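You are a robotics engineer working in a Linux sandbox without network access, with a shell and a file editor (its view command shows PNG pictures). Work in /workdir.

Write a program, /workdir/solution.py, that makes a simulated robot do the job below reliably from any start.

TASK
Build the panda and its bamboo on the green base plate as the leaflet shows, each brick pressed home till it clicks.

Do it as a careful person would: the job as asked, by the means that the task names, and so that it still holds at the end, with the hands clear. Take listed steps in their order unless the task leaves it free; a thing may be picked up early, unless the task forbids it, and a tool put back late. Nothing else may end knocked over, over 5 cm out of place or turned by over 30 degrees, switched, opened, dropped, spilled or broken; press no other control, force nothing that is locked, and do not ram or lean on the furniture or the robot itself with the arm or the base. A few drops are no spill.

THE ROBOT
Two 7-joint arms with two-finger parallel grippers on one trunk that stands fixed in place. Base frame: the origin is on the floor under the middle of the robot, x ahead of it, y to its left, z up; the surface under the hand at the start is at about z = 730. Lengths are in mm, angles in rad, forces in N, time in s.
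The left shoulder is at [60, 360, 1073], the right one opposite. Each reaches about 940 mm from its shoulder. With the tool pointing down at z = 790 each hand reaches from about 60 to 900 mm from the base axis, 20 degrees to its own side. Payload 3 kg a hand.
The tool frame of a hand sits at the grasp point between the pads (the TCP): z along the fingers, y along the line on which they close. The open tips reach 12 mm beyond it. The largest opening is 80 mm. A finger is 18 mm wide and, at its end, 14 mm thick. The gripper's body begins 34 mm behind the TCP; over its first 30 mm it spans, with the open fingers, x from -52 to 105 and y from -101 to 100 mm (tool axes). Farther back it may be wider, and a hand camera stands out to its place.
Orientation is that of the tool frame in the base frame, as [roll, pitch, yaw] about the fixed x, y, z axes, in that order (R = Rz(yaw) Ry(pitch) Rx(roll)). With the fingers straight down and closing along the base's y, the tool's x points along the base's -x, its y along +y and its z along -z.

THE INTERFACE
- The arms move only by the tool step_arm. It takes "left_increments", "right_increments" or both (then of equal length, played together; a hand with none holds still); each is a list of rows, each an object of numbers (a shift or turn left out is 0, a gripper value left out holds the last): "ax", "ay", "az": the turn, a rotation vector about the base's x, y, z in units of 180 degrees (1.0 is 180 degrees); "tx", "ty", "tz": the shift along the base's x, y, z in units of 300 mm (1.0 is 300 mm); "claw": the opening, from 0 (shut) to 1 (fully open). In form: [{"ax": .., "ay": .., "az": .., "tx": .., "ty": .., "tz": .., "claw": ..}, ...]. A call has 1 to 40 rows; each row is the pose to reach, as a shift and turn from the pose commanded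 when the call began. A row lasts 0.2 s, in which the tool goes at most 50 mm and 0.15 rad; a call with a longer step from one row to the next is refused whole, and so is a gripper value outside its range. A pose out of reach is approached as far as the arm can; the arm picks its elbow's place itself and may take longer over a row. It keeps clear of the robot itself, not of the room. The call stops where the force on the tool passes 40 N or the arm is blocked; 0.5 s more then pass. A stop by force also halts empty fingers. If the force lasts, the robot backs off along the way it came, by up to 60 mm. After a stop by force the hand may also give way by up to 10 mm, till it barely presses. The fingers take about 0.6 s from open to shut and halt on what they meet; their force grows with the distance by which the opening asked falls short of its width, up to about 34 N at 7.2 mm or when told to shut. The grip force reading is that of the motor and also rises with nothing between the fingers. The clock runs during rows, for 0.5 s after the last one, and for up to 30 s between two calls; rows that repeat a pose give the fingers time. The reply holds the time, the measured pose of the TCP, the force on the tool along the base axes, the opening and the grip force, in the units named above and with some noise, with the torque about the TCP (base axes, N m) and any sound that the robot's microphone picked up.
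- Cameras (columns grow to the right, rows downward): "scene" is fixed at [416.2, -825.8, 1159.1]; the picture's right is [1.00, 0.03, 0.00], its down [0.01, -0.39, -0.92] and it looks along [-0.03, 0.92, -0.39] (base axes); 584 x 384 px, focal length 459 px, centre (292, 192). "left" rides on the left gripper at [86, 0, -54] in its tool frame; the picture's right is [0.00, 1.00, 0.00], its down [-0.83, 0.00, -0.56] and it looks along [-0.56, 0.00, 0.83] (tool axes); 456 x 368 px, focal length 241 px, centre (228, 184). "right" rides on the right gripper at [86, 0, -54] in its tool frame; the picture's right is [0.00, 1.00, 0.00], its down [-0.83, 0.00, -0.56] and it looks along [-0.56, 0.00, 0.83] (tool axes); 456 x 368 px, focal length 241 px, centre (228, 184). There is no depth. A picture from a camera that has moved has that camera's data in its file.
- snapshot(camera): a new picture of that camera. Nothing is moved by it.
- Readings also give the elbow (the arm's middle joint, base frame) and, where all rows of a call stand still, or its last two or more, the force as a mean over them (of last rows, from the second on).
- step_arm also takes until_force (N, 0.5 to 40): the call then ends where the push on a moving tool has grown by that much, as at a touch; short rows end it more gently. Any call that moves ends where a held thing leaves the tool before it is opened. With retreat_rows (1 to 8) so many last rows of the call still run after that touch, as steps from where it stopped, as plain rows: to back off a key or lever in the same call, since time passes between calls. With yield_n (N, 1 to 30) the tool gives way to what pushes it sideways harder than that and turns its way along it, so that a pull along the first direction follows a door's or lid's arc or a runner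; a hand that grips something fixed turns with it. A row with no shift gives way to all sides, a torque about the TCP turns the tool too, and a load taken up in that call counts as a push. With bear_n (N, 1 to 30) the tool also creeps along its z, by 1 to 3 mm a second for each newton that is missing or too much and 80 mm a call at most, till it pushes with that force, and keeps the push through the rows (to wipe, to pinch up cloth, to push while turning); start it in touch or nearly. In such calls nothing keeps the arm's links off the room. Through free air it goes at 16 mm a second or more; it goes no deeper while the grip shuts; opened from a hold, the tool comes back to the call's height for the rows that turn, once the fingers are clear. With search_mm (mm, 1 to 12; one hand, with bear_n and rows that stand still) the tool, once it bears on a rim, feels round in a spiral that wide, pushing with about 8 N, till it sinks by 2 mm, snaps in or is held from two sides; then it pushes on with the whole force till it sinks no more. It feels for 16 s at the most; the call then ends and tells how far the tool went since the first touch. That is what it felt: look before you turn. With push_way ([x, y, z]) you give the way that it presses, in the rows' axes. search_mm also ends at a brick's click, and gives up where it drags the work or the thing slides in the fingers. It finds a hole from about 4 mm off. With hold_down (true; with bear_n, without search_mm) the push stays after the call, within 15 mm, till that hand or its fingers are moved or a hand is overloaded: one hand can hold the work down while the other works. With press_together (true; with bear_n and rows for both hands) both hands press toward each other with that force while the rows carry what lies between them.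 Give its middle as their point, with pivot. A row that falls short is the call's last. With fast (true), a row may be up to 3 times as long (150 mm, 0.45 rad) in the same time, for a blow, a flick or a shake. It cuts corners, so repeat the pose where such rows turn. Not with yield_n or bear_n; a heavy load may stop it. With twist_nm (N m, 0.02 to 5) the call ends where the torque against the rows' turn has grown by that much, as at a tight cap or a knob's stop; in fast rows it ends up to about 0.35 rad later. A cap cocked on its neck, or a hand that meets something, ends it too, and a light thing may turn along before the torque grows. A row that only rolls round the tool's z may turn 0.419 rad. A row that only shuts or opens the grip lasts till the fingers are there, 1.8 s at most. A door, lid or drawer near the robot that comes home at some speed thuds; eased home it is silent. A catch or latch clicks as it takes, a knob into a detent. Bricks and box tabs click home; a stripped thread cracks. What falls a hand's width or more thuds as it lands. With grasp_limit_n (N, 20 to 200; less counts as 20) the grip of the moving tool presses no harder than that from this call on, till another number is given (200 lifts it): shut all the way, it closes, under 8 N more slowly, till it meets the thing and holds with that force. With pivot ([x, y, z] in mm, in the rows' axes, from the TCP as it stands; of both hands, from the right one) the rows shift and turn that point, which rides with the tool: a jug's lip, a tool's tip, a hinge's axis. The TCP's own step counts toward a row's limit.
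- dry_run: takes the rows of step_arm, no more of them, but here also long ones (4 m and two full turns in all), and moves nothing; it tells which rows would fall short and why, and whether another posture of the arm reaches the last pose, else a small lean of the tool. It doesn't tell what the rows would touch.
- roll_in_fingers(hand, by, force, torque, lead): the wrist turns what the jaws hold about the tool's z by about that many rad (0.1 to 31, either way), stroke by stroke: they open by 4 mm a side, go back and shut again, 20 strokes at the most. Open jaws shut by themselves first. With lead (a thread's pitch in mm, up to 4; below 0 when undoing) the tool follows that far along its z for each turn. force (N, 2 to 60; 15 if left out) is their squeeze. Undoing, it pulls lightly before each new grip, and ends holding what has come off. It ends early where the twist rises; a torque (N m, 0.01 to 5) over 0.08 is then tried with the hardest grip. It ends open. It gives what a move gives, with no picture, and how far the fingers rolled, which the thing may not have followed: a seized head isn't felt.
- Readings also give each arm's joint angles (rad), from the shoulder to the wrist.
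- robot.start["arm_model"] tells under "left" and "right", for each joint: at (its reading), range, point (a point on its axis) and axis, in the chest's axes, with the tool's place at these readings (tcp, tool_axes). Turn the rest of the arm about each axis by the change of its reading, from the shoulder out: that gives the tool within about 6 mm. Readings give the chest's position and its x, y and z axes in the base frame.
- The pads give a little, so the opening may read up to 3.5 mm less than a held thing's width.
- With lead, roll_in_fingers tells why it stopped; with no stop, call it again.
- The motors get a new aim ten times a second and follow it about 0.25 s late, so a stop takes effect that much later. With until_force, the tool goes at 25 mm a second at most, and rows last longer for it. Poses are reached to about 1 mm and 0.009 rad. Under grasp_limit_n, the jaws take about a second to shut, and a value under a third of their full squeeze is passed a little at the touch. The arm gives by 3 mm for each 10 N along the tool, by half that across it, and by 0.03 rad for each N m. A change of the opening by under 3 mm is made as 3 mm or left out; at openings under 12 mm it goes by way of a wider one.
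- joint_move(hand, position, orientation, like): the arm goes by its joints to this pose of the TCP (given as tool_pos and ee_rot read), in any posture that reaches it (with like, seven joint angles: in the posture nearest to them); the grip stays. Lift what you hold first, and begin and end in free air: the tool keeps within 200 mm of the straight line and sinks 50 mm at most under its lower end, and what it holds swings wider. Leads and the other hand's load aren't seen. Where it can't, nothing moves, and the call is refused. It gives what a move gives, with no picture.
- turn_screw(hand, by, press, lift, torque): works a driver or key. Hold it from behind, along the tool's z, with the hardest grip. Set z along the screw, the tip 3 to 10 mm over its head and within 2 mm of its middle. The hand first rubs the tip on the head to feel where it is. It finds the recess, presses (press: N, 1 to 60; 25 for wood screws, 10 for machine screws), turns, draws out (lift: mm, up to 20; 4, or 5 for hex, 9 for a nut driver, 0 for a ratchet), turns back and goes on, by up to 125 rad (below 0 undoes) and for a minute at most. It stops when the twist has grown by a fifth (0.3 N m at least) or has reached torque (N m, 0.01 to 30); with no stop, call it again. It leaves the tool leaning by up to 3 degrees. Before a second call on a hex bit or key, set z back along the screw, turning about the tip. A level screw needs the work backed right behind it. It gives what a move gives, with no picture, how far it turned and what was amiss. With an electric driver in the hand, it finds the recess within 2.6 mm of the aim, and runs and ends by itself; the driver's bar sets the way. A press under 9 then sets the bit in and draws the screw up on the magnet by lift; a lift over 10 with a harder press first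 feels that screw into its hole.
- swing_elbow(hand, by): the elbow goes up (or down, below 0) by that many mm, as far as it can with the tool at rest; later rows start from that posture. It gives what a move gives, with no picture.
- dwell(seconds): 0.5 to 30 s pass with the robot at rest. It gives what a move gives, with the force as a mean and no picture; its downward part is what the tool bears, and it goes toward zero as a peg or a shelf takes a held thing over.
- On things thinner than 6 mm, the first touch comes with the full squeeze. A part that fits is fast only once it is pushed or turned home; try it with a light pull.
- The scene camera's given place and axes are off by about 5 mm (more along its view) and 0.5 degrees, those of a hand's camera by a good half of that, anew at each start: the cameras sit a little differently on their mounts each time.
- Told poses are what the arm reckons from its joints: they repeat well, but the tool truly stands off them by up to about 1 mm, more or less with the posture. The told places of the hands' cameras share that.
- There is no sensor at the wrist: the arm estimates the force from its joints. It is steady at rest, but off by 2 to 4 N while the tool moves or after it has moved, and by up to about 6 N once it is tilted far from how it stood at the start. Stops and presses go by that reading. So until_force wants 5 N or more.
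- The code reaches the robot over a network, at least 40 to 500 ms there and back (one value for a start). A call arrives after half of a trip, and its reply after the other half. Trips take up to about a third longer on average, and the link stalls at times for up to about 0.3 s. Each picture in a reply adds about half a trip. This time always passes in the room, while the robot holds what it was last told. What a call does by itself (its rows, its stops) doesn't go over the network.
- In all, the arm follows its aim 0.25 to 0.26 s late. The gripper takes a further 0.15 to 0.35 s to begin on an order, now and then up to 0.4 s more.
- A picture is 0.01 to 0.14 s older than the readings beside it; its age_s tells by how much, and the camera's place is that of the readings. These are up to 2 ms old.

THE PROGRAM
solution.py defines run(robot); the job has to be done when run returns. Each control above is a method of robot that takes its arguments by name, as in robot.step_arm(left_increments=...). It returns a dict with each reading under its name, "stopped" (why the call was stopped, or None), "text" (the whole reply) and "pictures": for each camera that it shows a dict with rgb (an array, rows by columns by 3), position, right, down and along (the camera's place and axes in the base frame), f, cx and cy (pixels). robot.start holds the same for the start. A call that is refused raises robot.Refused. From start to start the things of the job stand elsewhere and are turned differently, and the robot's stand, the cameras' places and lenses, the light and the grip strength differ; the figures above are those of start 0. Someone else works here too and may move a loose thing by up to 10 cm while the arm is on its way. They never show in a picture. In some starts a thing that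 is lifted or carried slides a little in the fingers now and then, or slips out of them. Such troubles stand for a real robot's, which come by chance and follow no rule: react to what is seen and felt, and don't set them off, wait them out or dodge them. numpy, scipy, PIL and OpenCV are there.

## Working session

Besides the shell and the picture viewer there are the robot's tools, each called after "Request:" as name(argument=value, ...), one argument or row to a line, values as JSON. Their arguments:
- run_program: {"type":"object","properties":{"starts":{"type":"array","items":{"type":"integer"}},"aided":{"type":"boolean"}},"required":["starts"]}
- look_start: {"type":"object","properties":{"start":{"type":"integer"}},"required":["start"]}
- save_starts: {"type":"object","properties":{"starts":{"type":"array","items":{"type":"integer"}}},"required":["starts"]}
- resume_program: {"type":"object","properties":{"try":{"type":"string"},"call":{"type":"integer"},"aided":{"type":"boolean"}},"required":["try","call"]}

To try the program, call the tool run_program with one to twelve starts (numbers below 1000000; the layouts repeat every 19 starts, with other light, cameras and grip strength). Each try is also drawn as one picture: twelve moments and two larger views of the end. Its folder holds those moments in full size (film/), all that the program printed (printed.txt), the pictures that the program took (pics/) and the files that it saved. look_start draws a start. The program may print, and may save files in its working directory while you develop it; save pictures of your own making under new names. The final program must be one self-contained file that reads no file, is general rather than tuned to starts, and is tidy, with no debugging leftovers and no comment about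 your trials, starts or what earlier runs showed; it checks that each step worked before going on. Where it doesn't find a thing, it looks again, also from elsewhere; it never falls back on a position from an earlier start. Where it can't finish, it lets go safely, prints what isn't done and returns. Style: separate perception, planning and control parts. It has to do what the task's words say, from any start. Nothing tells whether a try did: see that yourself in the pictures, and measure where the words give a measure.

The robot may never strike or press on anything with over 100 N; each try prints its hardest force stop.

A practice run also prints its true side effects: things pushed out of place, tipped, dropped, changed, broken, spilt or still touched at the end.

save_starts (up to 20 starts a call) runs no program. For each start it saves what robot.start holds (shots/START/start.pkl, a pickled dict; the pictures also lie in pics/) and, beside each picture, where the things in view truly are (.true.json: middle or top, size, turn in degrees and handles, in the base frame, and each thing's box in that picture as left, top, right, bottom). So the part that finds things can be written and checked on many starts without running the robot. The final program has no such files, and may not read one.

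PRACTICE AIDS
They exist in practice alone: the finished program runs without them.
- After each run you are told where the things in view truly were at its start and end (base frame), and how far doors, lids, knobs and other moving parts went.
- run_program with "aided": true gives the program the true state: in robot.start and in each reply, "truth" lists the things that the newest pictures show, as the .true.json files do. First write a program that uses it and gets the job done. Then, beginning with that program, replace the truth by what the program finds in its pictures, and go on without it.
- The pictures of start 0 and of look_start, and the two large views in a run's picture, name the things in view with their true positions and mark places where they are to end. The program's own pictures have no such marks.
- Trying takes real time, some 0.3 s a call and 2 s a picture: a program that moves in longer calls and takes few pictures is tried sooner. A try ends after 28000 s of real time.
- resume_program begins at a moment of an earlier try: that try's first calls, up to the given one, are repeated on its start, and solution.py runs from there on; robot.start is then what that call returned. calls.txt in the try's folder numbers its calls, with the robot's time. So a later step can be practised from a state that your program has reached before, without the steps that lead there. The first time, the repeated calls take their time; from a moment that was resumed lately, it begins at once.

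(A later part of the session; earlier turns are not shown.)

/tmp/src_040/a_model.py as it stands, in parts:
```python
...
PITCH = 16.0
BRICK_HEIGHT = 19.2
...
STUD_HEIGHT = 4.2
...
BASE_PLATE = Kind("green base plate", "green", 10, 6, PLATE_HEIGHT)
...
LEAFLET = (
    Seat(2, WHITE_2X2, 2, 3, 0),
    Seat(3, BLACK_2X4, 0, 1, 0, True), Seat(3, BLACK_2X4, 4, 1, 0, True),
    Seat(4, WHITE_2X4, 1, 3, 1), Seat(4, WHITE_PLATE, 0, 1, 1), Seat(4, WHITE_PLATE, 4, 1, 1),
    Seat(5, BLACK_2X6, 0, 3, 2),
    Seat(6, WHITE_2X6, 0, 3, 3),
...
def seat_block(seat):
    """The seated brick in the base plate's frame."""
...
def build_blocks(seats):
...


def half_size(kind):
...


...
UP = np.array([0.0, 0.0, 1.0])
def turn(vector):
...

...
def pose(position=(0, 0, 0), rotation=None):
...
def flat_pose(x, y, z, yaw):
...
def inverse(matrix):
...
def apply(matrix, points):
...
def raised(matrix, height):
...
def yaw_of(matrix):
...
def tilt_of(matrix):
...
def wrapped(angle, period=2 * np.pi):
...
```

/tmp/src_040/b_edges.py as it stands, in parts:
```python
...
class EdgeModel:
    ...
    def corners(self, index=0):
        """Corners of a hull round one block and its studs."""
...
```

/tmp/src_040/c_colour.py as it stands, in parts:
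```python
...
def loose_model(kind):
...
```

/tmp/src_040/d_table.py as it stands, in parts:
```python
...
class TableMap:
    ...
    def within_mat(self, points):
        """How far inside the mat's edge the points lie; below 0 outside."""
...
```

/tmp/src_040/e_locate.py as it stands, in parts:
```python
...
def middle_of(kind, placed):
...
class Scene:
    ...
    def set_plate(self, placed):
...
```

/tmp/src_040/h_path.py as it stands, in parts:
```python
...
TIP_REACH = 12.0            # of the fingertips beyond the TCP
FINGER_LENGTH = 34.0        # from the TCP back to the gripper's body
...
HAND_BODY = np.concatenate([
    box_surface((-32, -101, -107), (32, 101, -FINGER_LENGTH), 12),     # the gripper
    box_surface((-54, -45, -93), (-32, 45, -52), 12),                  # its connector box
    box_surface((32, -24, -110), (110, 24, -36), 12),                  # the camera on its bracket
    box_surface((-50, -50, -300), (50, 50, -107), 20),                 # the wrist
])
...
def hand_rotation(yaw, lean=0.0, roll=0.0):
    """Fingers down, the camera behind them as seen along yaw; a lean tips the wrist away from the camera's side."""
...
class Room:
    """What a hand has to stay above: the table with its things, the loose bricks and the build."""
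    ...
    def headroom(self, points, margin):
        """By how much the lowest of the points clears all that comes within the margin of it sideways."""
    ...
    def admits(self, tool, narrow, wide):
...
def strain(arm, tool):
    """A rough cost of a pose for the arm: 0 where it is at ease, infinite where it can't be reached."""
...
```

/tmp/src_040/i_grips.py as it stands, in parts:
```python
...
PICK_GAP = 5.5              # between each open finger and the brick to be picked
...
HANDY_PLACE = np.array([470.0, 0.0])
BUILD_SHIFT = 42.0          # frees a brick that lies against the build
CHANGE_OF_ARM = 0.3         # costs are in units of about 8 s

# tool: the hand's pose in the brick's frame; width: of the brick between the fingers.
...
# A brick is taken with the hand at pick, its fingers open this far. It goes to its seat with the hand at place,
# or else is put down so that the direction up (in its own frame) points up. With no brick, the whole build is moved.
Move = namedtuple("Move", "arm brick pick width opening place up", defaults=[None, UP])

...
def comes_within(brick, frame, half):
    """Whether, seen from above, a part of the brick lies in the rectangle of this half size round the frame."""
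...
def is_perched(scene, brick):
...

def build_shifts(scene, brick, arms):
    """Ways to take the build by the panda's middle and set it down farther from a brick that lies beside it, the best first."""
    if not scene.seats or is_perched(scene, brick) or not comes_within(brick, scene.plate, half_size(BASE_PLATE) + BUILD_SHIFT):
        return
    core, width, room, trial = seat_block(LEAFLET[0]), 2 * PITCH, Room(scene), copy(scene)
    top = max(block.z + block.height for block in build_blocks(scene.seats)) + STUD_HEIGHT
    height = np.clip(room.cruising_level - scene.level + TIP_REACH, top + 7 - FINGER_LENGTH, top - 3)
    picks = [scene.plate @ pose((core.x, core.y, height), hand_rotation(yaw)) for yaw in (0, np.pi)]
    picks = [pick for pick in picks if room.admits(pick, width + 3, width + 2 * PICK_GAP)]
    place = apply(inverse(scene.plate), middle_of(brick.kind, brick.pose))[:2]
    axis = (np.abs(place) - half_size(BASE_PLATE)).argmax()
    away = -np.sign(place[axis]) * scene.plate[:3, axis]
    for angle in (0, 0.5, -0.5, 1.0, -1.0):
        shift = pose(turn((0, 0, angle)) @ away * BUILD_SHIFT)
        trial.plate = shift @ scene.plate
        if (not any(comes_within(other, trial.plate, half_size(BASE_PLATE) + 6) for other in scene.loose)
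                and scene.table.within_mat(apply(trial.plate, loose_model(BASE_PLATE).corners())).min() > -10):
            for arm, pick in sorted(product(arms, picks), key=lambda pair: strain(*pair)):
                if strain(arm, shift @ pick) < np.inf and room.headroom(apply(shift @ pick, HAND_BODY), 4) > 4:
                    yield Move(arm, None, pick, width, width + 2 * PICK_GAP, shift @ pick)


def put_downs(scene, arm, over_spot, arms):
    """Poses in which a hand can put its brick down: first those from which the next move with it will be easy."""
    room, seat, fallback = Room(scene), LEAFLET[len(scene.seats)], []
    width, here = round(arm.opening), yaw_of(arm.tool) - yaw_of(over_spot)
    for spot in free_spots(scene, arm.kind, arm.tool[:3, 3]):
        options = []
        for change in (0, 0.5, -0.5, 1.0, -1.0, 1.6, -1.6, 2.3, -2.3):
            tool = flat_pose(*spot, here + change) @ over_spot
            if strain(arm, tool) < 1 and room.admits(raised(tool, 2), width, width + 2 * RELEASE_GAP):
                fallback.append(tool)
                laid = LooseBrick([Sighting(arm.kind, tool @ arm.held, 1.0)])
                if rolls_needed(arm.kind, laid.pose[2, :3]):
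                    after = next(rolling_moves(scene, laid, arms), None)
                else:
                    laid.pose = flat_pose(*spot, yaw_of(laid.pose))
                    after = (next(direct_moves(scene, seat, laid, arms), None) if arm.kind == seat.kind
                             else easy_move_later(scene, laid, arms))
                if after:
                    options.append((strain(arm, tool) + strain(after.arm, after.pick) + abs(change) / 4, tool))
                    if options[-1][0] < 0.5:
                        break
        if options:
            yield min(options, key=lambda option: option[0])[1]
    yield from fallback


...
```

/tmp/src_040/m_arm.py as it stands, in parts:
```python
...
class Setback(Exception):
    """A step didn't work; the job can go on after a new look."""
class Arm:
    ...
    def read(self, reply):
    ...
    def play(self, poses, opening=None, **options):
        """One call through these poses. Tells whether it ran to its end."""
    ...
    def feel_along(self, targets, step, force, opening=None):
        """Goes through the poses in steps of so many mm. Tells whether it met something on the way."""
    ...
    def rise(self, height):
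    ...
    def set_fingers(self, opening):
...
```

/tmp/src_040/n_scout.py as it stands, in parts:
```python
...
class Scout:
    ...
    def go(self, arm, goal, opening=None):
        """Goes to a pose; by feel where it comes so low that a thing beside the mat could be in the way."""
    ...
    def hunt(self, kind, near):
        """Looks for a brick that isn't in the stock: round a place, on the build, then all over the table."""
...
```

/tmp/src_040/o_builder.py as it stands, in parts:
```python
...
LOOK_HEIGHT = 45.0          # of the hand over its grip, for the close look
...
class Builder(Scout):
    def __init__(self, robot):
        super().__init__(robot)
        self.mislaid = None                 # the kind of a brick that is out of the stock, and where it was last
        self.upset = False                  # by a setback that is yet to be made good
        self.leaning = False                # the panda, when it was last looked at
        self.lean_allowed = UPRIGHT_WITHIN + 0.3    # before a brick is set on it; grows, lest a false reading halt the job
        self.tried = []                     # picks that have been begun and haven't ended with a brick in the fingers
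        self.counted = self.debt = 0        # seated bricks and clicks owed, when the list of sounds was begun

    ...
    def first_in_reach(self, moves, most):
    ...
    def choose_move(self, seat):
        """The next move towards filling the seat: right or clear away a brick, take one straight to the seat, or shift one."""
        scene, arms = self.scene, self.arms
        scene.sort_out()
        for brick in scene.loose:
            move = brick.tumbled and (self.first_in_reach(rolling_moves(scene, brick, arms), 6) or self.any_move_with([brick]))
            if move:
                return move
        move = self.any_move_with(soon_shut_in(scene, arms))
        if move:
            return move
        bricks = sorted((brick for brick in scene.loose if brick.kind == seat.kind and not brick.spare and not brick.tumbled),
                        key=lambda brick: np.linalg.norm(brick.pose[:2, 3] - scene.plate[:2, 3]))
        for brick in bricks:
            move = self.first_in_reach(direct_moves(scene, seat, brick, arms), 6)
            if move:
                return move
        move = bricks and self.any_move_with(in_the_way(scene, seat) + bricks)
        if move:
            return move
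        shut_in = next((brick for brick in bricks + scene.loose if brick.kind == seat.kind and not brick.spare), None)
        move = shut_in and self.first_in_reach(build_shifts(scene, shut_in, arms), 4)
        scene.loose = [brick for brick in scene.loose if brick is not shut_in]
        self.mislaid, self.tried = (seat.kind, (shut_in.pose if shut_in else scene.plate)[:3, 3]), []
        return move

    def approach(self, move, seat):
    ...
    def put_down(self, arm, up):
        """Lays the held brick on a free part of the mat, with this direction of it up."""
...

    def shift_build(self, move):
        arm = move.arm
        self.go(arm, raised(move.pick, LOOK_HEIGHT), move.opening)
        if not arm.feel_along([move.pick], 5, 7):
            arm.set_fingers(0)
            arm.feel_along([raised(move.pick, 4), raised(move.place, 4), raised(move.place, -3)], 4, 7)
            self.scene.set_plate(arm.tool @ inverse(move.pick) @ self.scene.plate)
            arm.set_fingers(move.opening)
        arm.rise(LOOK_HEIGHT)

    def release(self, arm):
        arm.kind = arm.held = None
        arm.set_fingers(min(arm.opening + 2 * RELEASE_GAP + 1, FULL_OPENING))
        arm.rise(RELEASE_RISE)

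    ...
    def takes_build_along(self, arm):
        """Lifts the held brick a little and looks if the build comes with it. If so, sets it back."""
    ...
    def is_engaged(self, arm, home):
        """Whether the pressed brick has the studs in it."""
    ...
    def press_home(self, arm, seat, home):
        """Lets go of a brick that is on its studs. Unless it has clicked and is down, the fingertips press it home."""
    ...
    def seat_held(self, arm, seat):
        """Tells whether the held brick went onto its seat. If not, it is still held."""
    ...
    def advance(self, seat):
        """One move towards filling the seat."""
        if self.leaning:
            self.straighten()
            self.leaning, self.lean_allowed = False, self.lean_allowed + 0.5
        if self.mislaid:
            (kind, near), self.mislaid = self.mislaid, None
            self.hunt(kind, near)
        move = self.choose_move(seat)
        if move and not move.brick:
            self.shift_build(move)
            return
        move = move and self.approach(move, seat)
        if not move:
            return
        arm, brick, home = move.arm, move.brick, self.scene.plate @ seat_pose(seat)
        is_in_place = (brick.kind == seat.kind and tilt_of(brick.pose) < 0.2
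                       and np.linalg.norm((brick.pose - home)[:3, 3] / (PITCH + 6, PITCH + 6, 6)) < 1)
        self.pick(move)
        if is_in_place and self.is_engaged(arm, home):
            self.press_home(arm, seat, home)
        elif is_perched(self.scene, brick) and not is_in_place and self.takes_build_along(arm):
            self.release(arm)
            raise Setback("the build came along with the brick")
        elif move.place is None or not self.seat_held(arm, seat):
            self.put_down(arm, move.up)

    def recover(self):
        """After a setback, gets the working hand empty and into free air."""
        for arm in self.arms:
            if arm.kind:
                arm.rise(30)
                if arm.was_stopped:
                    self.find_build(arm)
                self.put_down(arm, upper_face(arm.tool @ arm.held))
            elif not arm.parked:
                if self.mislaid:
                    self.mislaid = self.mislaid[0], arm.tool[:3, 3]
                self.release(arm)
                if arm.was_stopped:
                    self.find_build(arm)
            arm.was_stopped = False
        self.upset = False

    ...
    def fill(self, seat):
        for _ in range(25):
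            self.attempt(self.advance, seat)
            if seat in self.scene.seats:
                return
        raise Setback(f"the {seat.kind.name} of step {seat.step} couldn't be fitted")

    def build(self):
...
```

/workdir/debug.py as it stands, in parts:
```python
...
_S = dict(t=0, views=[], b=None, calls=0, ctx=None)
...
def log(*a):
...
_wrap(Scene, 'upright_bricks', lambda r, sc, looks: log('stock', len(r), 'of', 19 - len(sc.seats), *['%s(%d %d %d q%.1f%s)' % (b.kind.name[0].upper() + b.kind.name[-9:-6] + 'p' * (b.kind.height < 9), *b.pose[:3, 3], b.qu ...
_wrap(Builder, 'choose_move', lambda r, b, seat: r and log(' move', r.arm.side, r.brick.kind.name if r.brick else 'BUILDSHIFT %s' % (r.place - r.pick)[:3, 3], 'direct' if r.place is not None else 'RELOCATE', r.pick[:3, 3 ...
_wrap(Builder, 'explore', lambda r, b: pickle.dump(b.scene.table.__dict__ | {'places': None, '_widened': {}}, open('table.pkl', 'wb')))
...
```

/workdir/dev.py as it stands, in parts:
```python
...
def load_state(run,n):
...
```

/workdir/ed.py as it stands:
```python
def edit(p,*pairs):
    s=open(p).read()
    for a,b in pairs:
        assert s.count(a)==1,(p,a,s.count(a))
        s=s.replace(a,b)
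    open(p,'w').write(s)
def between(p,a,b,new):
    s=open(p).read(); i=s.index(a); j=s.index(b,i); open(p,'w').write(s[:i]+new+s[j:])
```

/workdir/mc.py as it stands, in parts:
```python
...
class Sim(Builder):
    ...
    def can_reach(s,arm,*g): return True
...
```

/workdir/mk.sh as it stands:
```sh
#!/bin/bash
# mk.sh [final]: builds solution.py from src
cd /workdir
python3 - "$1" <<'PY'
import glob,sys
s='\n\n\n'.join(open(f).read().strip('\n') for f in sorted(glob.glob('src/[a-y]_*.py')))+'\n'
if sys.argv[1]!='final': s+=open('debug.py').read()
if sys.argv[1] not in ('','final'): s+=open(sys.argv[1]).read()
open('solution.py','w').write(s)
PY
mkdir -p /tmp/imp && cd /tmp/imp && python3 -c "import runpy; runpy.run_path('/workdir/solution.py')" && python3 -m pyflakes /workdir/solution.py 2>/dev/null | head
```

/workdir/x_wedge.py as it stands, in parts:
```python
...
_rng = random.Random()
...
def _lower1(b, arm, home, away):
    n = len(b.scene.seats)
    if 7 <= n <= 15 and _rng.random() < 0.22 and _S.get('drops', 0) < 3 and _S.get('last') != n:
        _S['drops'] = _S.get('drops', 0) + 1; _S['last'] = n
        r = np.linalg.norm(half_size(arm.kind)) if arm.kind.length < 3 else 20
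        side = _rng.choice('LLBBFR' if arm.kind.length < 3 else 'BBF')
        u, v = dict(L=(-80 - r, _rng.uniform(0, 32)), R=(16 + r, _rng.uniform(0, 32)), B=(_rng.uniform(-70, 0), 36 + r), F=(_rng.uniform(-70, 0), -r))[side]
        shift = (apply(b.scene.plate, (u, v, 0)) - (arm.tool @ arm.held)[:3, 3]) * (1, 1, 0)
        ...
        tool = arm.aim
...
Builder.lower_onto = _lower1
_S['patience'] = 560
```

```bash
cd /workdir && pkill -f mc.py; cat /tmp/mc2.txt /tmp/mc3.txt | wc -l;  cat /tmp/mc2.txt /tmp/mc3.txt | grep "STUCK\|LOOP\|NOROOM\|nopress\|stock\|shift" | cut -c1-220; python3 - <<'E'
from ed import *
p='src/i_grips.py'
edit(p,
("BUILD_SHIFT = 42.0          # frees a brick that lies against the build\n",
 "BUILD_SHIFT = 42.0          # frees a brick that lies against the build\nBUILD_LIFT = 32.0           # takes the base plate over the loose bricks\n"),
(" points up. With no brick, the whole build is moved.\n"," points up.\n"))
between(p,"def build_shifts(","def put_downs(",'''def tippings(scene, arm, pick):
    """Paths on which a hand that has taken the build here tips it forward, well ahead of its place, and brings it back."""
    lifted, core, front = copy(scene), seat_block(LEAFLET[0]), pose((0, -half_size(BASE_PLATE)[1], 0))
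    lifted.seats = ()
    room, grip = Room(lifted), inverse(scene.plate @ front) @ pick
    for tilt, yaw in product((1.05, 0.8), (0, 0.8, -0.8, 1.6, -1.6)):
        edge = scene.plate @ flat_pose(core.x, core.y, BUILD_LIFT, yaw) @ pose((-core.x, -core.y - 70, 0)) @ front
        path = [edge @ pose(rotation=turn((share * tilt, 0, 0))) @ grip for share in (0, 0.5, 1)]
        if scene.table.within_mat(edge[:3, 3]) > 50 and all(strain(arm, tool) < np.inf and room.admits(tool, 0, 0) for tool in path):
            yield [raised(pick, BUILD_LIFT), *path, *path[-2::-1]]


def build_paths(scene, place, arms):
    """Ways to free a brick that is lodged at this place, on the build or against it: a hand and its path, the best first.

    The hand takes the build by the panda's middle, tips off what lies before the panda, and sets the build down farther away.
    """
    core, width, room, trial = seat_block(LEAFLET[0]), 2 * PITCH, Room(scene), copy(scene)
    local = apply(inverse(scene.plate), place)[:2]
    outside = np.abs(local) - half_size(BASE_PLATE)
    if not scene.seats or outside.max() > BUILD_SHIFT + PITCH:
        return
    is_on_plate = outside.max() < 0 and local[1] < core.y
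    away = scene.plate[:3, 1] if is_on_plate else -np.sign(local[outside.argmax()]) * scene.plate[:3, outside.argmax()]
    top = max(block.z + block.height for block in build_blocks(scene.seats)) + STUD_HEIGHT
    height = np.clip(room.cruising_level - scene.level + TIP_REACH, top + 7 - FINGER_LENGTH, top - 3)
    picks = [scene.plate @ pose((core.x, core.y, height), hand_rotation(yaw)) for yaw in (0, np.pi)]
    picks = [pick for pick in picks if room.admits(pick, width + 3, width + 2 * PICK_GAP)]
    for angle in (0, 0.5, -0.5, 1.0, -1.0):
        shift = pose(turn((0, 0, angle)) @ away * BUILD_SHIFT)
        trial.plate = shift @ scene.plate
        if (any(comes_within(other, trial.plate, half_size(BASE_PLATE) + 6) for other in scene.loose)
                or scene.table.within_mat(apply(trial.plate, loose_model(BASE_PLATE).corners())).min() < -10):
            continue
        for arm, pick in sorted(product(arms, picks), key=lambda pair: strain(*pair)):
            if strain(arm, shift @ pick) < np.inf and room.headroom(apply(shift @ pick, HAND_BODY), 4) > 4:
                for path in tippings(scene, arm, pick) if is_on_plate else [[raised(pick, 4)]]:
                    yield arm, [pick, *path, shift @ path[0], raised(shift @ pick, -3)]


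''')
p='src/o_builder.py'
edit(p,
("        self.counted = self.debt = 0 ","        self.fruitless = 0                  # moves in a row that haven't got a brick free\n        self.counted = self.debt = 0 "),
("""        move = shut_in and self.first_in_reach(build_shifts(scene, shut_in, arms), 4)
""",""),
("""(shut_in.pose if shut_in else scene.plate)[:3, 3]), []
        return move
""","""middle_of(seat.kind, shut_in.pose if shut_in else scene.plate)), []
        return None
"""),
("""            (kind, near), self.mislaid = self.mislaid, None
            self.hunt(kind, near)
        move = self.choose_move(seat)
        if move and not move.brick:
            self.shift_build(move)
            return
""","""            (kind, near), self.mislaid = self.mislaid, None
            if self.fruitless > 2:
                self.move_build(near)
            self.hunt(kind, near)
        move = self.choose_move(seat)
"""),
("""        elif move.place is None or not self.seat_held(arm, seat):
            self.put_down(arm, move.up)
""","""        else:
            self.fruitless = -1
            if move.place is None or not self.seat_held(arm, seat):
                self.put_down(arm, move.up)
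"""),
("""            if seat in self.scene.seats:
                return
        raise""","""            self.fruitless += 1
            if seat in self.scene.seats:
                return
        raise"""))
between(p,"    def shift_build(","    def release(",'''    def move_build(self, place):
        """Frees a brick that is lodged at this place, by moving the build."""
        ways = islice(build_paths(self.scene, place, self.arms), 12)
        arm, path = next(((arm, path) for arm, path in ways if self.can_reach(arm, *path[::2])), (None, None))
        if arm is None:
            return
        self.fruitless, opening = 0, 2 * (PITCH + PICK_GAP)
        self.go(arm, raised(path[0], LOOK_HEIGHT), opening)
        short = arm.feel_along(path[:1], 5, 7) * (arm.tool[2, 3] - path[0][2, 3] + 2)
        if short < BRICK_HEIGHT + 4:
            arm.play([raised(path[0], short)])
            arm.set_fingers(0)
            for tool in path[1:]:
                arm.feel_along([raised_along(tool, short)], 5, 7 if tool is path[-1] else 15)
            self.scene.set_plate(arm.tool @ inverse(path[0]) @ self.scene.plate)
            arm.set_fingers(opening)
        arm.rise(LOOK_HEIGHT)

'''.replace("raised_along(tool, short)","tool @ pose((0, 0, -short))"))
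E
grep -n "fruitless" src/o_builder.py
```

```text
148
28:        self.fruitless = 0                  # moves in a row that haven't got a brick free
156:        self.fruitless, opening = 0, 2 * (PITCH + PICK_GAP)
361:            if self.fruitless > 2:
378:            self.fruitless = -1
412:            self.fruitless += 1
```

```bash
cd /workdir && python3 - <<'E'
from ed import *
p='src/o_builder.py'
between(p,"        self.pick(move)\n        if is_in_place","    def recover(",'''        self.pick(move)
        if is_perched(self.scene, brick) and not is_in_place and self.takes_build_along(arm):
            self.release(arm)
            raise Setback("the build came along with the brick")
        self.fruitless = 0
        if is_in_place and self.is_engaged(arm, home):
            self.press_home(arm, seat, home)
        elif move.place is None or not self.seat_held(arm, seat):
            self.put_down(arm, move.up)

''')
edit(p,("            self.fruitless += 1\n            if seat in","            if seat in"),
("            if self.fruitless > 2:\n","            if self.fruitless >= 3:\n"),
("            self.hunt(kind, near)\n        move = self.choose_move(seat)\n","            self.hunt(kind, near)\n        move = self.choose_move(seat)\n"),
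('''        """One move towards filling the seat."""
''','''        """One move towards filling the seat."""
        self.fruitless += 1
'''),("self.fruitless >= 3","self.fruitless > 3"))
between(p,"    def move_build(","    def release(",'''    def move_build(self, place):
        """Frees a brick that is lodged at this place, by moving the build. The fingers take that as deep as they get."""
        ways = islice(build_paths(self.scene, place, self.arms), 12)
        arm, path = next(((arm, path) for arm, path in ways if self.can_reach(arm, *path[::2])), (None, None))
        if arm is None:
            return
        self.fruitless, pick, opening = 0, path[0], 2 * (PITCH + PICK_GAP)
        self.go(arm, raised(pick, LOOK_HEIGHT), opening)
        short = arm.tool[2, 3] - pick[2, 3] + 2 if arm.feel_along([pick], 5, 7) else 0
        arm.play([raised(pick, short)])
        arm.set_fingers(0)
        if short < BRICK_HEIGHT + 4 and abs(arm.opening - 2 * PITCH) < 4:
            for tool in path[1:]:
                arm.feel_along([tool @ pose(-short * UP)], 5, 7 if tool is path[-1] else 15)
            self.scene.set_plate(arm.tool @ inverse(pick) @ self.scene.plate)
        arm.set_fingers(opening)
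        arm.rise(LOOK_HEIGHT)

''')
edit('debug.py',("r.brick.kind.name if r.brick else 'BUILDSHIFT %s' % (r.place - r.pick)[:3, 3]","r.brick.kind.name"))
open('debug.py','a').write('''
_mb0 = Builder.move_build
def _mb1(b, place):
    before = b.scene.plate; log(' BUILDMOVE begins', apply(inverse(before), place)); _mb0(b, place); log(' BUILDMOVE', (b.scene.plate - before)[:3, 3], 'fruitless', b.fruitless)
Builder.move_build = _mb1
''')
E
cat > t3.py <<'E'
exec(open('/workdir/dev.py').read())
for d in sorted(glob.glob('runs/04[23]_start*'))[:19]:
    out=[]
    for n in (7,9,13,15):
        sc,arms=load_state(d[5:],n)
        w=list(islice(build_paths(sc,sc.plate[:3,3],arms),12))
        if w:
            arm,path=w[0]; out.append(f'{n}:{len(w)} {arm.side[0]} tilt {180-np.degrees(tilt_of(path[4])):.0f} yaw {np.degrees(wrapped(yaw_of(path[2])-yaw_of(path[0]))):.0f}')
        else: out.append(f'{n}:NONE')
    print(d[-3:],np.round(sc.plate[:2,3]),round(np.degrees(yaw_of(sc.plate))),' | '.join(out))
E
python3 t3.py
```

```text
180 [399. -70.] 76 7:12 r tilt 60 yaw 0 | 9:12 r tilt 60 yaw 0 | 13:12 r tilt 60 yaw 0 | 15:12 r tilt 60 yaw 0
181 [ 475. -117.] 1 7:12 r tilt 60 yaw 0 | 9:12 r tilt 60 yaw 0 | 13:12 r tilt 60 yaw 0 | 15:12 r tilt 60 yaw 0
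182 [399.  88.] 91 7:12 r tilt 60 yaw 46 | 9:12 r tilt 60 yaw -46 | 13:12 r tilt 60 yaw -46 | 15:12 r tilt 60 yaw -46
183 [ 468. -128.] 13 7:12 r tilt 60 yaw 0 | 9:12 r tilt 60 yaw 0 | 13:12 r tilt 60 yaw 0 | 15:12 r tilt 60 yaw 0
184 [508. 145.] 70 7:12 r tilt 60 yaw 0 | 9:12 r tilt 60 yaw -46 | 13:12 r tilt 60 yaw -46 | 15:12 r tilt 60 yaw -46
185 [584. -49.] 98 7:12 r tilt 60 yaw -46 | 9:12 r tilt 60 yaw -46 | 13:12 r tilt 60 yaw -46 | 15:12 r tilt 60 yaw -46
186 [409. 103.] 63 7:12 r tilt 60 yaw 0 | 9:12 r tilt 60 yaw 0 | 13:12 r tilt 60 yaw 0 | 15:12 r tilt 60 yaw 0
187 [498.  84.] 90 7:12 r tilt 60 yaw 0 | 9:12 r tilt 60 yaw -46 | 13:12 r tilt 60 yaw -46 | 15:12 r tilt 60 yaw -46
188 [567. 137.] -137 7:12 r tilt 60 yaw 0 | 9:12 r tilt 60 yaw 0 | 13:12 r tilt 60 yaw 0 | 15:12 r tilt 60 yaw 0
189 [395. 110.] -29 7:12 r tilt 60 yaw 46 | 9:12 r tilt 60 yaw 46 | 13:12 r tilt 60 yaw 46 | 15:12 r tilt 60 yaw 46
190 [508.  52.] 82 7:12 r tilt 60 yaw 92 | 9:12 r tilt 60 yaw -92 | 13:12 r tilt 60 yaw -92 | 15:12 r tilt 60 yaw -92
191 [471. 123.] 99 7:NONE | 9:12 r tilt 60 yaw -46 | 13:12 r tilt 60 yaw -46 | 15:12 r tilt 60 yaw -46
192 [518.  27.] 89 7:12 r tilt 60 yaw 0 | 9:12 r tilt 60 yaw -46 | 13:12 r tilt 60 yaw -46 | 15:12 r tilt 60 yaw -46
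193 [473. -45.] 157 7:12 r tilt 60 yaw 0 | 9:12 r tilt 60 yaw 0 | 13:12 r tilt 60 yaw 0 | 15:12 r tilt 60 yaw 0
194 [546. -74.] 104 7:12 r tilt 60 yaw 46 | 9:12 r tilt 60 yaw 46 | 13:12 r tilt 60 yaw 46 | 15:12 r tilt 60 yaw -46
195 [428.  95.] 91 7:12 r tilt 60 yaw -46 | 9:12 r tilt 60 yaw -46 | 13:12 r tilt 60 yaw -46 | 15:12 r tilt 60 yaw -46
196 [649.  32.] 178 7:12 r tilt 60 yaw 46 | 9:12 r tilt 60 yaw 46 | 13:12 r tilt 60 yaw 46 | 15:12 r tilt 60 yaw 46
197 [ 577. -136.] 91 7:12 r tilt 60 yaw 46 | 9:12 r tilt 60 yaw 46 | 13:12 r tilt 60 yaw 46 | 15:12 r tilt 60 yaw -46
198 [ 434. -210.] 4 7:12 r tilt 60 yaw 0 | 9:12 r tilt 60 yaw 0 | 13:12 r tilt 60 yaw 0 | 15:12 r tilt 60 yaw 0
```

```bash
cd /workdir && python3 - <<'E'
from ed import *
edit('x_wedge.py',
("_rng.random() < 0.22 and _S.get('drops', 0) < 3","_rng.random() < 0.35 and _S.get('drops', 0) < 2"),
("'LLBBFR' if arm.kind.length < 3 else 'BBF'","'GGGF' if arm.kind.length < 3 else 'BFF'"),
("dict(L=","dict(G=(-32 + _rng.uniform(-5, 5), -r - 3), L="),
("_S['patience'] = 560","_S['patience'] = 1100; _S['limit'] = 10"))
E
./mk.sh x_wedge.py
```

```text
(no output)
```

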